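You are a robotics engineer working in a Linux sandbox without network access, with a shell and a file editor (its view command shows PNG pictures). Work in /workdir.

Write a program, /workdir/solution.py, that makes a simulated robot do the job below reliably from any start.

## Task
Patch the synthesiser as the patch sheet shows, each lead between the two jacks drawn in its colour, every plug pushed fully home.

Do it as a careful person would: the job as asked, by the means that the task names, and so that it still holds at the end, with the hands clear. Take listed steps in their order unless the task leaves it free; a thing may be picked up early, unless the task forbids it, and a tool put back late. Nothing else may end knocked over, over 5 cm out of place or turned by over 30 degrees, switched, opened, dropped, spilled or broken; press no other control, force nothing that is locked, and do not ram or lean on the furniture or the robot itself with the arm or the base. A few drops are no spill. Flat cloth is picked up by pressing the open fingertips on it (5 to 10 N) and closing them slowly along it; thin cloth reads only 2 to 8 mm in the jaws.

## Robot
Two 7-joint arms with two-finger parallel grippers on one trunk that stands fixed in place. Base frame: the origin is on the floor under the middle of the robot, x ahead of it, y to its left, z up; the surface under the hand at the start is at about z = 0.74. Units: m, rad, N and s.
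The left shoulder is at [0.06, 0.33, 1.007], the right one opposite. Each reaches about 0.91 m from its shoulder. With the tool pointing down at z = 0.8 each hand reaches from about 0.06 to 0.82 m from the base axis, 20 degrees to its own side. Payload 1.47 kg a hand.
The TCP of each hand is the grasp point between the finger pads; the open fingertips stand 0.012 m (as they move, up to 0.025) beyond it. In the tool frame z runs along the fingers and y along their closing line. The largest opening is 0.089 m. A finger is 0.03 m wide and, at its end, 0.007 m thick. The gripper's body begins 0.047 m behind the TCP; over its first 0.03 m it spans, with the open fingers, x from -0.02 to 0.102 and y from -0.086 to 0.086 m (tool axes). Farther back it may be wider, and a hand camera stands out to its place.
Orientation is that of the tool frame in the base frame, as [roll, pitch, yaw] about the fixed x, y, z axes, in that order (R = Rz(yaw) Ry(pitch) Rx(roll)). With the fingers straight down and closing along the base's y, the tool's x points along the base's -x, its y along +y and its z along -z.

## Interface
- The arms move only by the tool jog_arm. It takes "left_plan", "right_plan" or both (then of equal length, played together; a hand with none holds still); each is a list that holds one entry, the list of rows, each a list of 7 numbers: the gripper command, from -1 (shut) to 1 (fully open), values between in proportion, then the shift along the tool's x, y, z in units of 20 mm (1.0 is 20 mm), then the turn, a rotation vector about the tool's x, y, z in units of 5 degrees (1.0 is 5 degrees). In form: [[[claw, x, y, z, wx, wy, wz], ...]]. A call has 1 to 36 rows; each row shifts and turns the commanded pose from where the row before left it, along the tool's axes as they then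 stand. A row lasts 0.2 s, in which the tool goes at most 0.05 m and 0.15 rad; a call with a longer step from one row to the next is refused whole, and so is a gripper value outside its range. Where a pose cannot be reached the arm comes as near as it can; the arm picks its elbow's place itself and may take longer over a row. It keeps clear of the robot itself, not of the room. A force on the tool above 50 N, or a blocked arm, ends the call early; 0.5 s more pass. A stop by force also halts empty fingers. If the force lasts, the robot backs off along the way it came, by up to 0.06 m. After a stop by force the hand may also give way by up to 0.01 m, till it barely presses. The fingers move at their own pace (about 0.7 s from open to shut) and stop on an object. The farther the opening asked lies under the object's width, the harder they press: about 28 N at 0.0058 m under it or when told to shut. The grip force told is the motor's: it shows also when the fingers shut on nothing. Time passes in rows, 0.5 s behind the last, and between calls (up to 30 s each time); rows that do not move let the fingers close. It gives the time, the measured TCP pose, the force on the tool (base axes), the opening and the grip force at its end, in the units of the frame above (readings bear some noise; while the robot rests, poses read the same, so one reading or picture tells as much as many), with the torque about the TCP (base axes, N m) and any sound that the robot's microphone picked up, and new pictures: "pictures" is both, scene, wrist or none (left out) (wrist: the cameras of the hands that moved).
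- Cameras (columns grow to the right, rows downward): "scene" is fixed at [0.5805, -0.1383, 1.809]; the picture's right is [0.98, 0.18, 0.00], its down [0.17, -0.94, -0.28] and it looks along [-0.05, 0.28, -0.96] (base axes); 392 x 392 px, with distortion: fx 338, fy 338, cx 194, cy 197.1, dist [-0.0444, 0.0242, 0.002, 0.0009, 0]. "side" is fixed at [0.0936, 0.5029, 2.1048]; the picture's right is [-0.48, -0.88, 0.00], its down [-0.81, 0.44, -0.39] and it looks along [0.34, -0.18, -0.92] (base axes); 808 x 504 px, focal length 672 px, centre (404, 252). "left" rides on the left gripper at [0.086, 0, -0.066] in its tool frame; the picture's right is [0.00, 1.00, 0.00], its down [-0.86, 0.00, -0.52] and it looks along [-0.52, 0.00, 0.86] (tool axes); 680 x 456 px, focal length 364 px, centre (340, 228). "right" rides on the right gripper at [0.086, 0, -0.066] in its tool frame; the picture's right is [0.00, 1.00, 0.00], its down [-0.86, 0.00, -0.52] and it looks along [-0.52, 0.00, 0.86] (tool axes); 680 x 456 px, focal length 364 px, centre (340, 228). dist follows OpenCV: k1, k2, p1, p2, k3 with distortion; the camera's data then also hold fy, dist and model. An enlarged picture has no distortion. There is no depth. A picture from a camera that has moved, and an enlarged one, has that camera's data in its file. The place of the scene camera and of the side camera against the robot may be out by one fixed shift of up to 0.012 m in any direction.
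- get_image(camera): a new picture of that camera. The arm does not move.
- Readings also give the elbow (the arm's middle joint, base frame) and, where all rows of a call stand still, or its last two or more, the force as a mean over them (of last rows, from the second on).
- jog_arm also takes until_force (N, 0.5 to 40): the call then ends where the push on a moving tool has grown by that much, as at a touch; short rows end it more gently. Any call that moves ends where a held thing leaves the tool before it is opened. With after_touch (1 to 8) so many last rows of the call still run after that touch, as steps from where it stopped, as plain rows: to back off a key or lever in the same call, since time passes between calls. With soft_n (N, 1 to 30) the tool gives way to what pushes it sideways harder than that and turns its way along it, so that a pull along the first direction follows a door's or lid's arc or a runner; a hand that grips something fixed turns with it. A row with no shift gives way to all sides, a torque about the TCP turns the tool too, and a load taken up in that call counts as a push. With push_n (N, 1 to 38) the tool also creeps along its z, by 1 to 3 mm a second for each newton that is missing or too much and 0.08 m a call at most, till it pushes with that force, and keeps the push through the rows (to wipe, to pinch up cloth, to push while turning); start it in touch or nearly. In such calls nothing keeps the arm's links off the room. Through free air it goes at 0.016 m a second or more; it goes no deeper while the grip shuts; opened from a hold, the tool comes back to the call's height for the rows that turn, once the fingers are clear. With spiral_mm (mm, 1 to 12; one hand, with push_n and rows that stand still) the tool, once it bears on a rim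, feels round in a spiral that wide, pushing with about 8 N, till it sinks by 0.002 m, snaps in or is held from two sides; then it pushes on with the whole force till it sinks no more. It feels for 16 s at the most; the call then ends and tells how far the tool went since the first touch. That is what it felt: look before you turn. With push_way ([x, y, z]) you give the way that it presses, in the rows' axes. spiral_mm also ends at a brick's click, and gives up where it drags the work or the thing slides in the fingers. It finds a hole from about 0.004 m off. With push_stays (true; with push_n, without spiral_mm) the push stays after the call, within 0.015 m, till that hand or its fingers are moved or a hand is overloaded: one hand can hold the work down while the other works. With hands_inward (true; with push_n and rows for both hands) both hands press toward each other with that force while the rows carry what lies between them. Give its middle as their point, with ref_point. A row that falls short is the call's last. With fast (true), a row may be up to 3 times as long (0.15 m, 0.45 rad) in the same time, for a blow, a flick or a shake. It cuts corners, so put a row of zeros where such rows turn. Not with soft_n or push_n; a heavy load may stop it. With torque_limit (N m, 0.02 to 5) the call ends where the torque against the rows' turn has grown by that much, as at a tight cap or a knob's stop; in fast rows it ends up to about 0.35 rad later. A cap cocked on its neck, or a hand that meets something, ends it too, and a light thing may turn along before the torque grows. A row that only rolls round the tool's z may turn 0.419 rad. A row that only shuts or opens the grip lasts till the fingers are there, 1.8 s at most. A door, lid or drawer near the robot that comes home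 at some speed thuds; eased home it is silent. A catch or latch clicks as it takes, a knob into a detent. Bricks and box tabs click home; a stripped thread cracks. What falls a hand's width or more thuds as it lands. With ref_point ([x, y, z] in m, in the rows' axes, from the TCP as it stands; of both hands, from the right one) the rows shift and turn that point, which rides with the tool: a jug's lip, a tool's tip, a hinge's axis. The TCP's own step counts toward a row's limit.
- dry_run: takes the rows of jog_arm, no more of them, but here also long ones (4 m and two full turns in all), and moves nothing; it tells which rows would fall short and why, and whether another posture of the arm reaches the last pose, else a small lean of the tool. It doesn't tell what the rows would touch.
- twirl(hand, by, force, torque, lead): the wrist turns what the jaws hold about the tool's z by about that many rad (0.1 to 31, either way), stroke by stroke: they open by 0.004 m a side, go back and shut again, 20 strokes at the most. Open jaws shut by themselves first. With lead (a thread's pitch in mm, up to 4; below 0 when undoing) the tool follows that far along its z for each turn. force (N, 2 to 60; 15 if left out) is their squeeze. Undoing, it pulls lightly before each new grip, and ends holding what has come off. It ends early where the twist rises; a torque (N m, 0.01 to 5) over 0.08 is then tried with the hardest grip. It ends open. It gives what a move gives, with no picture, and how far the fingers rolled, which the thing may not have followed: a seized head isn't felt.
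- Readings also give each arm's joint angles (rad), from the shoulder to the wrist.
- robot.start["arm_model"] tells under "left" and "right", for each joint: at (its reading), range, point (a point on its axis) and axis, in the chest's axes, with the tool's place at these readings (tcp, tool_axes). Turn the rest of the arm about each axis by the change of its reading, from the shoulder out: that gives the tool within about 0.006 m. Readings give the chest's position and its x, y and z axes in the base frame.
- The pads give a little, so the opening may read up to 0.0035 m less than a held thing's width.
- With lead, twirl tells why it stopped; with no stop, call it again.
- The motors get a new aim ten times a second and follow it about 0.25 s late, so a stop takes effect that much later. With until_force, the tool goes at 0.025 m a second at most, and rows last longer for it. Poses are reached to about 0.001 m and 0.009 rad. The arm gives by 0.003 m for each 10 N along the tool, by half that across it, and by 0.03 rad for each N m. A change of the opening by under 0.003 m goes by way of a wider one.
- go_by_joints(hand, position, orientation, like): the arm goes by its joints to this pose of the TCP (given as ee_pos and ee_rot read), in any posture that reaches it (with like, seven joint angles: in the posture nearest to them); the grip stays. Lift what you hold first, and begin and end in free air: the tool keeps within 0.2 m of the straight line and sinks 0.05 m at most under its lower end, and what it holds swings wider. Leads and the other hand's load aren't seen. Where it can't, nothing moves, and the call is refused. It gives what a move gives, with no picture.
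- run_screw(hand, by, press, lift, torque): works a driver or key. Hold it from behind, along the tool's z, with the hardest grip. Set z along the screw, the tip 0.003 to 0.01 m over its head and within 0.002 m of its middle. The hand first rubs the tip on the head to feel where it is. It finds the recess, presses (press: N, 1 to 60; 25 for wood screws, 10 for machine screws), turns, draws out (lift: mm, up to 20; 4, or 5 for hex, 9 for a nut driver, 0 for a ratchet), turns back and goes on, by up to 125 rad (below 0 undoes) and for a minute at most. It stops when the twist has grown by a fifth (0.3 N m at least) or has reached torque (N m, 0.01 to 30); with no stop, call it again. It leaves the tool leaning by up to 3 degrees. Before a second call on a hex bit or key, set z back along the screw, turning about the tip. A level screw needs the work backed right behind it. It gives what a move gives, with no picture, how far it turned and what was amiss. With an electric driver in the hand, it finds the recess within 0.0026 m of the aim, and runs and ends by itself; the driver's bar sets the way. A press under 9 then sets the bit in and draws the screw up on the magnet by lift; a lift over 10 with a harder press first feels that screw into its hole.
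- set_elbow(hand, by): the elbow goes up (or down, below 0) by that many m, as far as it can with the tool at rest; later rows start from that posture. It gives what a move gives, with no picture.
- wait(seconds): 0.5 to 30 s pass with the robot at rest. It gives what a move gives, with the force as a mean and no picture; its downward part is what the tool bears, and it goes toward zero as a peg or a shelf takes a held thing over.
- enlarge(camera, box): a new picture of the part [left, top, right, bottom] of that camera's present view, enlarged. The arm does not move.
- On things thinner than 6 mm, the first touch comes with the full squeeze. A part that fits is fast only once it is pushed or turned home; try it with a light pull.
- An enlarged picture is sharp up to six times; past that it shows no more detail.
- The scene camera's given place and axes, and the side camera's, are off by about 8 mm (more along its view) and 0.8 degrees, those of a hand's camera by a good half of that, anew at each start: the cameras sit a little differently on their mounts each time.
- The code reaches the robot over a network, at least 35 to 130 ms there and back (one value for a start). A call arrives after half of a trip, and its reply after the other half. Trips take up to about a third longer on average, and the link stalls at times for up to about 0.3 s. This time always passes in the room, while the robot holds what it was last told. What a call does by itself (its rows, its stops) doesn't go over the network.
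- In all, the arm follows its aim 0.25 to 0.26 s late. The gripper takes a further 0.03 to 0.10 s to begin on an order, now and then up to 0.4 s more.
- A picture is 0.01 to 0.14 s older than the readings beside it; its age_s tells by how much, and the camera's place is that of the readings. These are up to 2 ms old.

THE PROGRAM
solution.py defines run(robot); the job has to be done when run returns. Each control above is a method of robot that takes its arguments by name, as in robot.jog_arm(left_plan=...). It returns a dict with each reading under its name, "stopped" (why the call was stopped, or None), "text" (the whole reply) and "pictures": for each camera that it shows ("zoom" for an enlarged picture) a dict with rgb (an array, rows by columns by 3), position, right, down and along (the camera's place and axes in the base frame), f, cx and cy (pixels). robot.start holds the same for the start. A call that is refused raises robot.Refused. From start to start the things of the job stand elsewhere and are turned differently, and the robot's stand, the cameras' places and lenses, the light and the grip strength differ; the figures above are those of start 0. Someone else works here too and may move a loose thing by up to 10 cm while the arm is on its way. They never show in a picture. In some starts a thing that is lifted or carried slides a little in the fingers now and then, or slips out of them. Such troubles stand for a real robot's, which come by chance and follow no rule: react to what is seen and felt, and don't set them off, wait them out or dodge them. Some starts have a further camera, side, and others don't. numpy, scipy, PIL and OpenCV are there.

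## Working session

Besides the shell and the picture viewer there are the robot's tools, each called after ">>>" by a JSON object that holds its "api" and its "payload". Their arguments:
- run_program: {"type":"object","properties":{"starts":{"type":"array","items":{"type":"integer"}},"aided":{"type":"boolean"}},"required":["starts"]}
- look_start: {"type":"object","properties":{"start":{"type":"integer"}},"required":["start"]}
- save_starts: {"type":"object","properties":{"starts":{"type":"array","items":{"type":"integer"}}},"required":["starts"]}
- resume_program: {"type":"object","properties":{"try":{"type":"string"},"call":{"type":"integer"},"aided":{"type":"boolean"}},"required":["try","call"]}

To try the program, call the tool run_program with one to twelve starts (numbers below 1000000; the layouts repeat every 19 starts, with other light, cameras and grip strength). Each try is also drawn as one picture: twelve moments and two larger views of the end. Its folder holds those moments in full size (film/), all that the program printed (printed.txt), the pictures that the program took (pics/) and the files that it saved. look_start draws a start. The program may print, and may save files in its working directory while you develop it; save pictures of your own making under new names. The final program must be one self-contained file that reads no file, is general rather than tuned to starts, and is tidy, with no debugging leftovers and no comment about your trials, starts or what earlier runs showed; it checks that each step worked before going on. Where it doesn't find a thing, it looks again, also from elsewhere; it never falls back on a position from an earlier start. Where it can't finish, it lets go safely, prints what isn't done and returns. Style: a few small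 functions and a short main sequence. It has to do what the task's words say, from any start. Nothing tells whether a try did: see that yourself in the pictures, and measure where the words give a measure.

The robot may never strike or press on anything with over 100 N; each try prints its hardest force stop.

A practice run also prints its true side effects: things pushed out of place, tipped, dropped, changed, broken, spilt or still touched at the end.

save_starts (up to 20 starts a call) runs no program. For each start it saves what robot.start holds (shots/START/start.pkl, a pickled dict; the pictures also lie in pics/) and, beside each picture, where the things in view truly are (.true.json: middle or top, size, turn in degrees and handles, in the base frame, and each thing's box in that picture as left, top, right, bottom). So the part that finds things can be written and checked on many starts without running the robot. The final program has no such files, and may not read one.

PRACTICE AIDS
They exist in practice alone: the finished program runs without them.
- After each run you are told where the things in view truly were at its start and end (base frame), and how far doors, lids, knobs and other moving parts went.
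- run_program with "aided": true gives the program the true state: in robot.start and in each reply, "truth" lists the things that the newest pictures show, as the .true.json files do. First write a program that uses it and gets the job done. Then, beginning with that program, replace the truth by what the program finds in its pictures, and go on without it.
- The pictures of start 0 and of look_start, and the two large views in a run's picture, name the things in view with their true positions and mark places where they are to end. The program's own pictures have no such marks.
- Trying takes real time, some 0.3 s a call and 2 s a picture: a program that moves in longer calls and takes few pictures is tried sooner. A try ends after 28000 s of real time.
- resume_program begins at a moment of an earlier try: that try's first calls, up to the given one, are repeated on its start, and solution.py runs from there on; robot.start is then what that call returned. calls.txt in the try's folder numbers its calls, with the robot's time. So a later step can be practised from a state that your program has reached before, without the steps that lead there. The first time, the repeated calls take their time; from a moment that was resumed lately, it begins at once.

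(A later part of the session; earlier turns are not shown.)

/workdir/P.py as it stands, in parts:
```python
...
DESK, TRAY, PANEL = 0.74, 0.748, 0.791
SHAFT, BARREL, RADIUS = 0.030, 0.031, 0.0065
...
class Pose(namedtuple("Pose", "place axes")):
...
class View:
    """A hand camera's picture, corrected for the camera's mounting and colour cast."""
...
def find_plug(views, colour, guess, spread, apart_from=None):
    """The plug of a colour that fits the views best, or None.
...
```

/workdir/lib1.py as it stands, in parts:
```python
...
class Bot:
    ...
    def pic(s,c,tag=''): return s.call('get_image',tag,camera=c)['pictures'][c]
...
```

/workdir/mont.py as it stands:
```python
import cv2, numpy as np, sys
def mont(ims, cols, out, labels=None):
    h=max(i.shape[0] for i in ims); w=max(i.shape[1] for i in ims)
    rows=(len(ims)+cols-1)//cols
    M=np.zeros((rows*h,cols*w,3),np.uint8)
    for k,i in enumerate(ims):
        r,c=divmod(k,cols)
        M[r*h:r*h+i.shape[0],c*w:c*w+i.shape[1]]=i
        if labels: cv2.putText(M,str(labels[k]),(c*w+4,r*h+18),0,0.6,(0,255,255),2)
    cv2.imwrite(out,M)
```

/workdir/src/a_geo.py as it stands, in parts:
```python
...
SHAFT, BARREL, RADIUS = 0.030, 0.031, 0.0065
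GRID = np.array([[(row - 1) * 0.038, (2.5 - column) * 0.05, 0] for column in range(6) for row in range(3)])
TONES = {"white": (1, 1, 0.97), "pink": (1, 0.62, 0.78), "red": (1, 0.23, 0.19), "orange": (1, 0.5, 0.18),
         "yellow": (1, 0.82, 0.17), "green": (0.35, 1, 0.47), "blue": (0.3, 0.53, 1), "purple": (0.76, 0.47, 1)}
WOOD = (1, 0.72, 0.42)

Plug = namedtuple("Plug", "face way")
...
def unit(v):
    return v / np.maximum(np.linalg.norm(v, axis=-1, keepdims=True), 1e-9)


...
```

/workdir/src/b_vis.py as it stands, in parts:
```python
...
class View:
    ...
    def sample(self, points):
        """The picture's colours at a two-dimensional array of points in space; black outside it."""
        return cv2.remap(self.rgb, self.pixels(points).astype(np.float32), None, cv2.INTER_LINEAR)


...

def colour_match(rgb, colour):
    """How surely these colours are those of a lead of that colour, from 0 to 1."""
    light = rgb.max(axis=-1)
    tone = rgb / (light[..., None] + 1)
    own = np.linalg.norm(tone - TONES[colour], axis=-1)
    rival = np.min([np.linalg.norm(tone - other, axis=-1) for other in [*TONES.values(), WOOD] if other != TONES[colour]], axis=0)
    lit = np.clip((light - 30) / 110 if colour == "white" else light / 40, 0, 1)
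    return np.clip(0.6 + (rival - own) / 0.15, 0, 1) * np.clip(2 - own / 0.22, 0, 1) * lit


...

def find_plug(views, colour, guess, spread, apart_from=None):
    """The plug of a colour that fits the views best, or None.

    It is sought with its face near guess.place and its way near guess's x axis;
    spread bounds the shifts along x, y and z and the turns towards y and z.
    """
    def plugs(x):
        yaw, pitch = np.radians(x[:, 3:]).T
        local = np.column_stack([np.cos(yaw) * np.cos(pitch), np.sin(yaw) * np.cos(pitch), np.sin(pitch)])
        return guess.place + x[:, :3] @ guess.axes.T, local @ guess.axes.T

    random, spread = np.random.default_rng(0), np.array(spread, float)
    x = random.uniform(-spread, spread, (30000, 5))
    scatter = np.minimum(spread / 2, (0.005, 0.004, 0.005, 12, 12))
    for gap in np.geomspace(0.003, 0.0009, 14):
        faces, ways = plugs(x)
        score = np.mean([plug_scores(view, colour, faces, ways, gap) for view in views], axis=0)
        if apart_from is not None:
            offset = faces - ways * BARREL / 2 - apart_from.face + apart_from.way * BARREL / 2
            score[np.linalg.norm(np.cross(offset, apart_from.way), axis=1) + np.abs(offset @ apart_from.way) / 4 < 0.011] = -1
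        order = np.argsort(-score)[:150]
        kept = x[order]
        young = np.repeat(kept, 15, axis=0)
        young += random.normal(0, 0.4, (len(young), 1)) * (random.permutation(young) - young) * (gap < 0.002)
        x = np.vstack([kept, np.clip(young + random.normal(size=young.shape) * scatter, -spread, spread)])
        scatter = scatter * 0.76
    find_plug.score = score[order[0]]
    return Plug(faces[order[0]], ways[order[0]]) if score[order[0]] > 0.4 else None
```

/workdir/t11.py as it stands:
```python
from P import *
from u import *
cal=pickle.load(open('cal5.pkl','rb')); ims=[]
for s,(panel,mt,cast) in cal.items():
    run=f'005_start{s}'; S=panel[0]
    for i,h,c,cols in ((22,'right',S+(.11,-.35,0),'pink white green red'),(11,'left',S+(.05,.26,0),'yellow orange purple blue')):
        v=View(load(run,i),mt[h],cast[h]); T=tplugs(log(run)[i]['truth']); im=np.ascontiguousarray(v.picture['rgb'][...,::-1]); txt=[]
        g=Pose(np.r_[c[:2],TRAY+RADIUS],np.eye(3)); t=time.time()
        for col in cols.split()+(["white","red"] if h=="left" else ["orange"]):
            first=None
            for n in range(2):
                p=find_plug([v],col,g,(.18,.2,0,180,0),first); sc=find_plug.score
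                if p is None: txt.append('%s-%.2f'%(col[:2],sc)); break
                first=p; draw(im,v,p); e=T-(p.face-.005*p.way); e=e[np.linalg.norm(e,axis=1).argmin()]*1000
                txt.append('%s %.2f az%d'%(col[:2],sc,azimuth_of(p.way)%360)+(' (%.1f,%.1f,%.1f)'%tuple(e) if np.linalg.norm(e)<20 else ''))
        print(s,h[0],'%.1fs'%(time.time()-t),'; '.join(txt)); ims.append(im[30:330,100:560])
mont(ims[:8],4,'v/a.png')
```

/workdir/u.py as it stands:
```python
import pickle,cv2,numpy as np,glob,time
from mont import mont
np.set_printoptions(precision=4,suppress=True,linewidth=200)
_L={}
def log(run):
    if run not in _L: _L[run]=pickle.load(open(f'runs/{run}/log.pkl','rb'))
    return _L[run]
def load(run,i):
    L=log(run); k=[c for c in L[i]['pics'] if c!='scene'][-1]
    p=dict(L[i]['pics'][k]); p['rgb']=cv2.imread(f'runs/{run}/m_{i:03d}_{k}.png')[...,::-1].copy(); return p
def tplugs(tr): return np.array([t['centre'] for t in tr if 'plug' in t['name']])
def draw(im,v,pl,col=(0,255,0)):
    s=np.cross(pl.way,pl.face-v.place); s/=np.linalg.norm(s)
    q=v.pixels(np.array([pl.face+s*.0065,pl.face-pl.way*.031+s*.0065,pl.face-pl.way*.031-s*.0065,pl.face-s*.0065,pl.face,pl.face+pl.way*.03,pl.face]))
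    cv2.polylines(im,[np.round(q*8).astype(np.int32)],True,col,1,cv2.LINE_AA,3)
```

```bash
cd /workdir && cat > t12.py <<'E'
from P import *
from u import *
cal=pickle.load(open('cal5.pkl','rb')); ims=[]
def crop(v,p,z=6,h=32):
    c=v.pixels(p.face-p.way*.01); pic=dict(v.picture)
    M=np.array([[z,0,-z*(c[0]-h)],[0,z,-z*(c[1]-h*1.4)]]); im=cv2.warpAffine(pic['rgb'][...,::-1],M,(2*h*z,int(2.8*h*z)),flags=cv2.INTER_CUBIC)
    class W:
        place=v.place
        def pixels(s,q): return v.pixels(q)*z+M[:,2]
    draw(im,W(),p); return im
if __name__=='__main__':
  for s,i,h,col,n in ((0,22,'right','red',0),(16,22,'right','red',0),(16,22,'right','white',1),(0,22,'right','orange',0),(3,11,'left','white',0),(1,11,'left','white',0),(11,11,'left','white',0),(0,22,'right','pink',0),(3,11,'left','yellow',1),(11,22,'right','green',1)):
    panel,mt,cast=cal[s]; S=panel[0]; v=View(load(f'005_start{s}',i),mt[h],cast[h]); c=S+((.11,-.35,0) if h=='right' else (.05,.26,0))
    g=Pose(np.r_[c[:2],TRAY+RADIUS],np.eye(3)); p=None
    for k in range(n+1): p=find_plug([v],col,g,(.18,.2,0,180,0),p) or p
    ims.append(crop(v,p,4))
  mont(ims,5,'v/a.png')
E
python3 t12.py
```

```text
(no output)
```

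View /workdir/v/a.png

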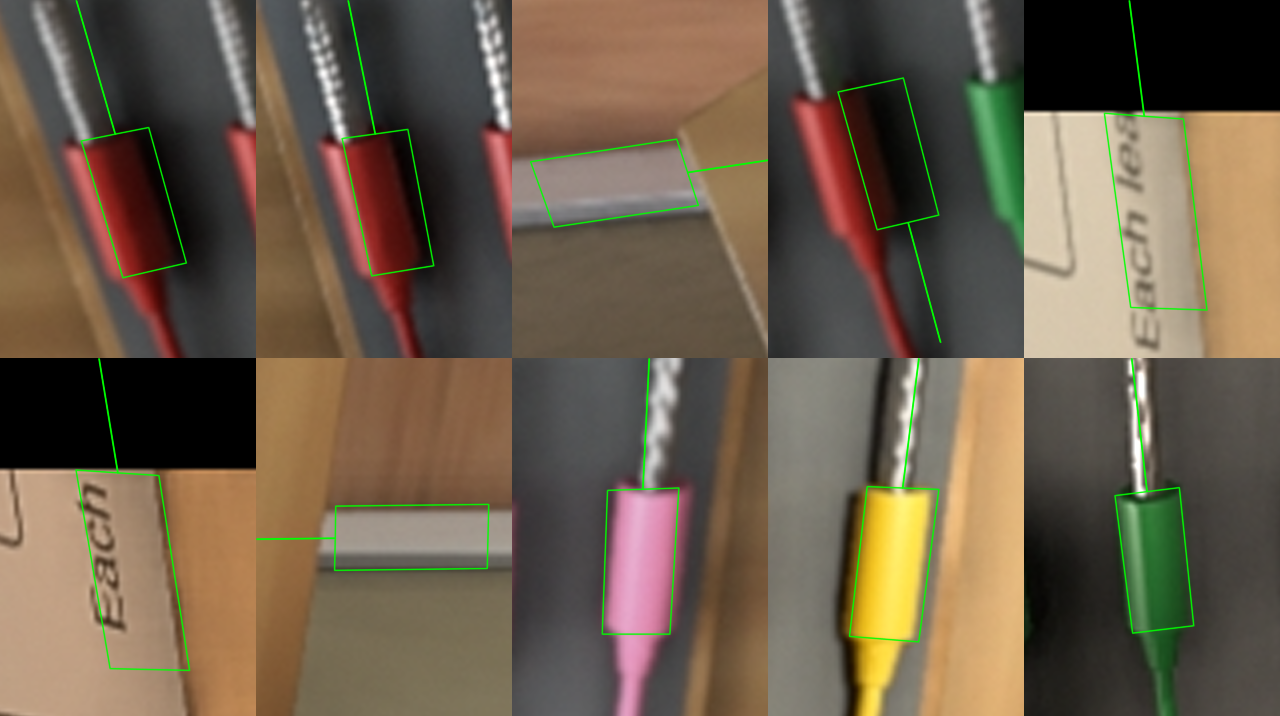

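```bash
cd /workdir && python3 - <<'E'
s=open('src/b_vis.py').read()
a=s.index('def colour_match'); b=s.index('def find_plug')
s=s[:a]+'''def tone_of(rgb, haze=1):
    return (rgb + haze) / (rgb.max(axis=-1, keepdims=True) + haze)


def colour_match(rgb, colour):
    """How surely these colours are those of a lead of that colour, from 0 to 1."""
    tone, light = tone_of(rgb), rgb.max(axis=-1)
    own = np.linalg.norm(tone - TONES[colour], axis=-1)
    rival = np.min([np.linalg.norm(tone - other, axis=-1) for other in [*TONES.values(), WOOD] if other != TONES[colour]], axis=0)
    lit = np.clip((light - 30) / 90 if colour == "white" else light / 40, 0, 1)
    return np.clip(0.6 + (rival - own) / 0.15, 0, 1) * np.clip(2 - own / 0.22, 0, 1) * lit


def plug_scores(view, colour, faces, ways, gap):
    """How well each supposed plug fits the picture in colour and outline, up to 1."""
    sight = unit(faces - ways * BARREL / 2 - view.place)
    side = unit(np.cross(ways, sight))
    ahead = np.cross(sight, side)
    away = np.sum(ways * sight, axis=1, keepdims=True)
    basis = np.stack([ways, side, ahead * np.abs(away), ahead], axis=1)
    gap = max(gap, 1.8 * np.linalg.norm(faces[0] - view.place) / view.picture["f"])

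    def colours(rows):
        """Rows give steps along the plug, across it, round the bulge of its ends, and ahead in the picture."""
        return view.sample(faces[:, None] + np.array(rows) @ basis)

    def unlike(rows):
        rgb = colours(rows)
        shade = np.minimum(np.abs(np.log((rgb.max(axis=2) + 15) / (core.max(axis=2) + 15))), 1)
        tint = np.linalg.norm(tone_of(rgb, 10) - tone_of(core, 10), axis=2)
        return tint + shade * (0.6 if colour == "white" else 0.12)

    def edge(rows, outward):
        return unlike(np.add(rows, outward)) - unlike(np.subtract(rows, outward))

    core = colours([(-along, across, 0, 0) for along in (0.008, 0.016, 0.024) for across in (-0.003, 0.003)])
    match, core = colour_match(core, colour).mean(axis=1), core.mean(axis=1, keepdims=True)
    left, right = (edge([(-along, sign * RADIUS, 0, 0) for along in np.linspace(0.002, 0.029, 7)], (0, sign * gap, 0, 0))
                   for sign in (1, -1))
    front, rim = (edge([(0, across, bulge, 0) for across in (-0.0045, 0.0045)], (0, 0, 0, gap)) for bulge in (0.0047, -0.0047))
    rear = edge([(-BARREL, across, -0.0038, 0) for across in (-0.0055, 0.0055)], (0, 0, 0, -gap))
    tail = unlike([(-0.039, across, -0.005, 0) for across in (-0.0065, 0.0065)]) - unlike([(-0.036, 0, -0.005, 0), (-0.04, 0, -0.005, 0)])
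    tip = unlike([(0.004, 0, RADIUS, 0), (0.01, 0, RADIUS, 0)]) - unlike([(-0.035, 0, -0.005, 0), (-0.039, 0, -0.005, 0)])
    left, right, front, rear, tail, tip = (np.tanh(part / 0.3).mean(axis=1)
                                           for part in (left, right, front + 0.6 * rim * (away < 0), rear, tail, tip))
    weakest = np.min([left, right, front, tail], axis=0)
    return match * (0.17 * (left + right + front) + 0.08 * (rear + tail + tip) + 0.25 * weakest)


'''+s[b:]
open('src/b_vis.py','w').write(s)
E
cat src/a_geo.py src/b_vis.py > P.py; python3 t11.py | sed 's/,-0.5)/)/g'
```

```text
0 r 21.1s pi 0.62 az180; pi 0.56 az185; wh 0.79 az178 (-2.7,-0.6); wh 0.76 az176 (1.4,-0.8); gr 0.88 az179; gr 0.84 az181; re 0.90 az179 (1.1,-0.8); re 0.82 az180 (-1.1,-0.9); or-0.39
0 l 26.3s ye 0.99 az269 (0.9,-0.2); ye 0.98 az269 (0.8,-0.5); or 0.99 az269; or 0.99 az269; pu 0.94 az269 (0.5,0.5); pu 0.94 az270 (0.4,0.4); bl 0.99 az270 (0.1,0.2); bl 0.99 az270 (0.1,0.8); wh 0.56 az180; wh 0.46 az93; re-0.00
1 r 22.6s pi 0.61 az180; pi 0.52 az185; wh 0.85 az179 (0.8,0.1); wh 0.84 az180 (0.6,1.4); gr 0.92 az180; gr 0.92 az180; re 0.97 az180 (-0.5,-0.5); re 0.97 az180 (-1.6,0.6); or 0.43 az180 (-1.1,-0.0); or 0.40 az180 (1.0,1.0)
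1 l 23.4s ye 0.99 az270 (0.8,0.7); ye 0.99 az270 (0.9,0.7); or 0.99 az270; or 0.99 az271; pu 0.95 az270 (0.9,-0.1); pu 0.95 az271 (0.9,-0.8); bl 0.99 az270 (1.4,-1.0); bl 0.99 az270 (1.1,-1.4); wh 0.65 az1; wh 0.47 az89; re-0.02
3 r 21.8s pi 0.76 az180; pi 0.69 az179; wh 0.86 az177 (-0.2,-1.4); wh 0.86 az180 (0.1,1.1); gr 0.96 az178; gr 0.95 az178; re 0.97 az178 (1.0,-0.1); re 0.87 az179 (0.3,-1.1); or 0.42 az178 (0.5,0.5); or-0.26
3 l 23.6s ye 0.70 az269 (0.4,0.9); ye 0.54 az269 (0.3,-0.2); or 0.99 az268; or 0.94 az268; pu 0.94 az270 (-0.8,1.3); pu 0.94 az270 (-0.7,1.3); bl 0.98 az270 (-0.6,2.2); bl 0.97 az270 (-0.8,2.2); wh 0.66 az357; wh 0.65 az276; re-0.00
8 r 19.7s pi 0.77 az180; pi 0.78 az180; wh 0.87 az180 (0.6,-0.1); wh 0.87 az179 (-0.1,-0.1); gr 0.77 az180; gr 0.72 az180; re 0.92 az180 (-1.1,-2.4); re 0.88 az180 (-1.3,-1.9); or-0.35
8 l 24.4s ye 0.98 az269 (0.1,1.3); ye 0.98 az270 (-0.2,1.5); or 0.99 az270; or 0.99 az270; pu 0.94 az270 (0.1,0.4); pu 0.94 az271 (0.2,-0.3); bl 0.98 az270 (0.2,-0.7); bl 0.98 az270 (0.7,-0.9); wh 0.57 az278; wh 0.50 az359; re-0.00
11 r 21.4s pi 0.86 az179; pi 0.84 az179; wh 0.85 az178 (-0.2,1.0); wh 0.85 az180 (-0.3,1.3); gr 0.77 az178; gr 0.77 az179; re 0.90 az178 (0.8,-2.3); re 0.81 az178 (-3.0,-1.8); or-0.38
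11 l 24.0s ye 0.99 az268 (-0.7,-0.0); ye 0.99 az268 (-1.0,-0.3); or 0.99 az269; or 0.99 az269; pu 0.95 az269 (-0.4,1.3); pu 0.95 az269 (-0.1,1.3); bl 0.99 az269 (0.3,1.8); bl 0.99 az270 (-0.1,1.6); wh 0.63 az359; wh 0.42 az172; re-0.00
15 r 19.1s pi 0.86 az180; pi 0.87 az180; wh 0.87 az182 (0.1,0.1); wh 0.86 az181 (0.3,-0.1); gr 0.89 az180; gr 0.76 az180; re 0.92 az180 (0.0,-2.4); re 0.85 az179 (-0.7,-2.5); or-0.29
15 l 23.5s ye 0.98 az265 (0.9,0.7); ye 0.98 az266 (0.8,0.6); or 0.99 az266; or 0.99 az266; pu 0.94 az266 (0.6,0.8); pu 0.93 az265 (0.7,0.7); bl 0.98 az266 (-0.6,-0.0); bl 0.98 az266 (0.6,0.1); wh 0.58 az274; wh 0.49 az189; re-0.00
16 r 21.6s pi 0.75 az180; pi 0.72 az180; wh 0.85 az177 (0.3,-0.8); wh 0.64 az90; gr 0.89 az180; gr 0.86 az179; re 0.86 az179 (0.1,-0.8); re 0.73 az180 (-1.3,-1.5); or-0.40
16 l 23.4s ye 0.99 az271 (-0.2,1.3); ye 0.99 az271 (-0.7,1.1); or 0.99 az271; or 0.99 az270; pu 0.94 az271 (0.3,1.6); pu 0.94 az271 (0.4,1.7); bl 0.99 az272 (1.0,1.7); bl 0.99 az271 (0.8,1.6); wh 0.53 az95; wh 0.48 az85; re-0.00
```

```bash
cd /workdir && python3 - <<'E'
s=open('src/b_vis.py').read()
a=s.index('def find_plug')
s=s[:a]+'''def stands_out(view, colour, faces, ways):
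    """A quick sieve: how far each supposed barrel has the colour and differs from both its sides."""
    middles = faces - ways * BARREL / 2
    side = unit(np.cross(ways, middles - view.place)) * 0.0105
    ahead, behind, left, right = (view.sample((middles + step).reshape(500, -1, 3)).reshape(-1, 3)
                                  for step in (ways * 0.009, ways * -0.009, side, -side))
    contrast = np.minimum(*(np.abs(beside - ahead).sum(axis=1) for beside in (left, right))) - np.abs(behind - ahead).sum(axis=1)
    return colour_match(ahead, colour) * np.tanh(2 * contrast / (ahead.sum(axis=1) + 10))


def find_plug(views, colour, guess, spread, apart_from=None):
    """The plug of a colour that fits the views best, or None.

    It is sought with its face near guess.place and its way near guess's x axis;
    spread bounds the shifts along x, y and z and the turns towards y and z.
    """
    def plugs(x):
        yaw, pitch = np.radians(x[:, 3:]).T
        local = np.column_stack([np.cos(yaw) * np.cos(pitch), np.sin(yaw) * np.cos(pitch), np.sin(pitch)])
        return guess.place + x[:, :3] @ guess.axes.T, local @ guess.axes.T

    def ranked(x, rate, count):
        faces, ways = plugs(x)
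        score = np.mean([rate(view, faces, ways) for view in views], axis=0)
        if apart_from is not None:
            offset = faces - apart_from.face + (apart_from.way - ways) * BARREL / 2
            score[np.linalg.norm(np.cross(offset, apart_from.way), axis=1) + np.abs(offset @ apart_from.way) / 4 < 0.011] = -1
        return x[np.argsort(-score)[:count]], score.max()

    random, spread = np.random.default_rng(0), np.array(spread, float)
    x = random.uniform(-spread, spread, (300000 if spread[1] > 0.06 else 30000, 5))
    x, _ = ranked(x, lambda view, faces, ways: stands_out(view, colour, faces, ways), 4000)
    scatter = np.minimum(spread / 2, (0.004, 0.002, 0.004, 8, 8))
    for gap in np.geomspace(0.003, 0.0009, 12):
        best, score = ranked(x, lambda view, faces, ways: plug_scores(view, colour, faces, ways, gap), 100)
        young = np.repeat(best, 10, axis=0)
        young += random.normal(0, 0.4, (len(young), 1)) * (random.permutation(young) - young) * (gap < 0.002)
        x = np.vstack([best, np.clip(young + random.normal(size=young.shape) * scatter, -spread, spread)])
        scatter *= 0.78
    find_plug.score = score
    return Plug(*(part[0] for part in plugs(best))) if score > 0.45 else None

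'''
s=s.replace('''    rival = np.min([np.linalg.norm(tone - other, axis=-1) for other in [*TONES.values(), WOOD] if other != TONES[colour]], axis=0)
''','''    rival = np.min([np.linalg.norm(tone - TONES[other], axis=-1) for other in TONES if other != colour], axis=0)
''').replace("np.clip(0.6 + (rival - own) / 0.15, 0, 1) * np.clip(2 - own / 0.22, 0, 1)","np.clip(0.5 + (rival - own) / 0.15, 0, 1) * np.clip(2.3 - own / 0.15, 0, 1)")
open('src/b_vis.py','w').write(s)
s=open('src/a_geo.py').read()
s=s.replace('WOOD = (1, 0.72, 0.42)\n','').replace('(1, 0.62, 0.78)','(1, 0.65, 0.81)').replace('(1, 0.82, 0.17)','(1, 0.84, 0.21)').replace('(1, 0.23, 0.19)','(1, 0.26, 0.22)').replace('(1, 0.5, 0.18)','(1, 0.53, 0.2)')
open('src/a_geo.py','w').write(s)
E
cat src/a_geo.py src/b_vis.py > P.py; python3 t11.py | sed 's/,-0.5)/)/g; s/ az[0-9]* (/(/g' | cut -c1-260
```

```text
0 r 12.0s pi 0.63 az180; pi 0.55 az180; wh 0.79(-3.2,-0.7); wh 0.75(0.7,-0.0); gr 0.87 az179; gr 0.83 az180; re 0.91(0.7,-0.6); re 0.87(-1.0,-0.7); or-0.32
0 l 13.3s ye 0.99(1.0,-0.1); ye 0.98(0.9,-0.2); or 0.99 az269; or 0.99 az269; pu 0.94(0.4,0.5); pu 0.94(0.3,0.4); bl 0.99(0.2,0.9); bl 0.99(0.2,0.3); wh 0.63 az182; wh 0.48 az359; re-0.00
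1 r 10.7s pi 0.62 az179; pi 0.53 az186; wh 0.85(0.8,0.0); wh 0.84(0.6,1.3); gr 0.92 az180; gr 0.92 az178; re 0.97(-0.8,-0.3); re 0.97(-1.5,0.7); or-0.24
1 l 13.5s ye 0.99(0.8,0.6); ye 0.99(0.8,0.5); or 0.99 az270; or 0.99 az271; pu 0.95(0.8,-0.1); pu 0.95(1.0,-0.8); bl 0.99(1.4,-1.2); bl 0.99(1.1,-1.4); wh 0.65 az1; wh 0.51 az89; re-0.00
3 r 11.6s pi 0.76 az180; pi 0.69 az180; wh 0.87(0.1,-0.2); wh 0.86(-0.3,-1.4); gr 0.96 az178; gr 0.95 az178; re 0.97(0.3,0.1); re 0.86(1.5,-1.1); or 0.46 az181; or-0.36
3 l 13.4s ye 0.88(-0.6,-0.1); ye 0.76(-0.9,-0.9); or 0.99 az270; or 0.99 az269; pu 0.94(-0.9,1.2); pu 0.94(-0.7,1.1); bl 0.98(-0.6,2.2); bl 0.97(-0.9,2.2); wh 0.65 az357; wh 0.58 az5; re-0.00
8 r 12.0s pi 0.77 az180; pi 0.78 az180; wh 0.88(0.0,0.8); wh 0.88(0.4,0.9); gr 0.75 az180; gr 0.69 az179; re 0.92(-1.1,-2.4); re 0.88(-1.2,-2.0); or-0.18
8 l 14.3s ye 0.98(0.0,1.1); ye 0.98(-0.2,1.6); or 0.99 az270; or 0.99 az270; pu 0.93(0.1,0.3); pu 0.94(0.2,-0.2); bl 0.98(0.3,-0.7); bl 0.98(0.6,-0.9); wh 0.58 az278; wh 0.50 az359; re-0.00
11 r 11.3s pi 0.86 az179; pi 0.84 az179; wh 0.85(-0.2,0.9); wh 0.85(-0.4,1.3); gr 0.74 az179; gr 0.72 az178; re 0.90(0.8,-2.4); re 0.81(-3.0,-2.0); or-0.16
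11 l 13.9s ye 0.99(-0.8,-0.0); ye 0.99(-1.0,-0.3); or 0.99 az269; or 0.99 az269; pu 0.95(-0.2,1.3); pu 0.95(-0.5,1.2); bl 0.99(0.2,1.7); bl 0.99(-0.2,1.5); wh 0.63 az358; wh-0.44; re-0.00
15 r 11.4s pi 0.86 az180; pi 0.87 az180; wh 0.87(0.1,0.1); wh 0.86(0.4,-0.2); gr 0.88 az180; gr 0.73 az179; re 0.92(0.0,-2.4); re 0.85(-0.6,-2.4); or-0.14
15 l 14.4s ye 0.98(0.8,0.7); ye 0.98(1.0,0.8); or 0.99 az266; or 0.99 az265; pu 0.94(0.6,0.8); pu 0.93(0.6,0.7); bl 0.98(-0.6,-0.0); bl 0.98(0.6,0.2); wh 0.57 az273; wh 0.45 az273; re-0.00
16 r 11.4s pi 0.75 az180; pi 0.74 az180; wh 0.86(0.0,0.1); wh 0.84(-0.3,-0.8); gr 0.86 az178; gr 0.83 az179; re 0.90(-0.1,-0.6); re 0.79(2.0,-1.4); or-0.26
16 l 14.0s ye 0.99(-0.2,1.2); ye 0.99(-0.6,1.1); or 0.99 az271; or 0.99 az270; pu 0.94(0.3,1.5); pu 0.94(0.4,1.7); bl 0.99(1.1,1.7); bl 0.99(0.8,1.6); wh 0.57 az0; wh 0.55(4.1,9.1); re-0.00
```

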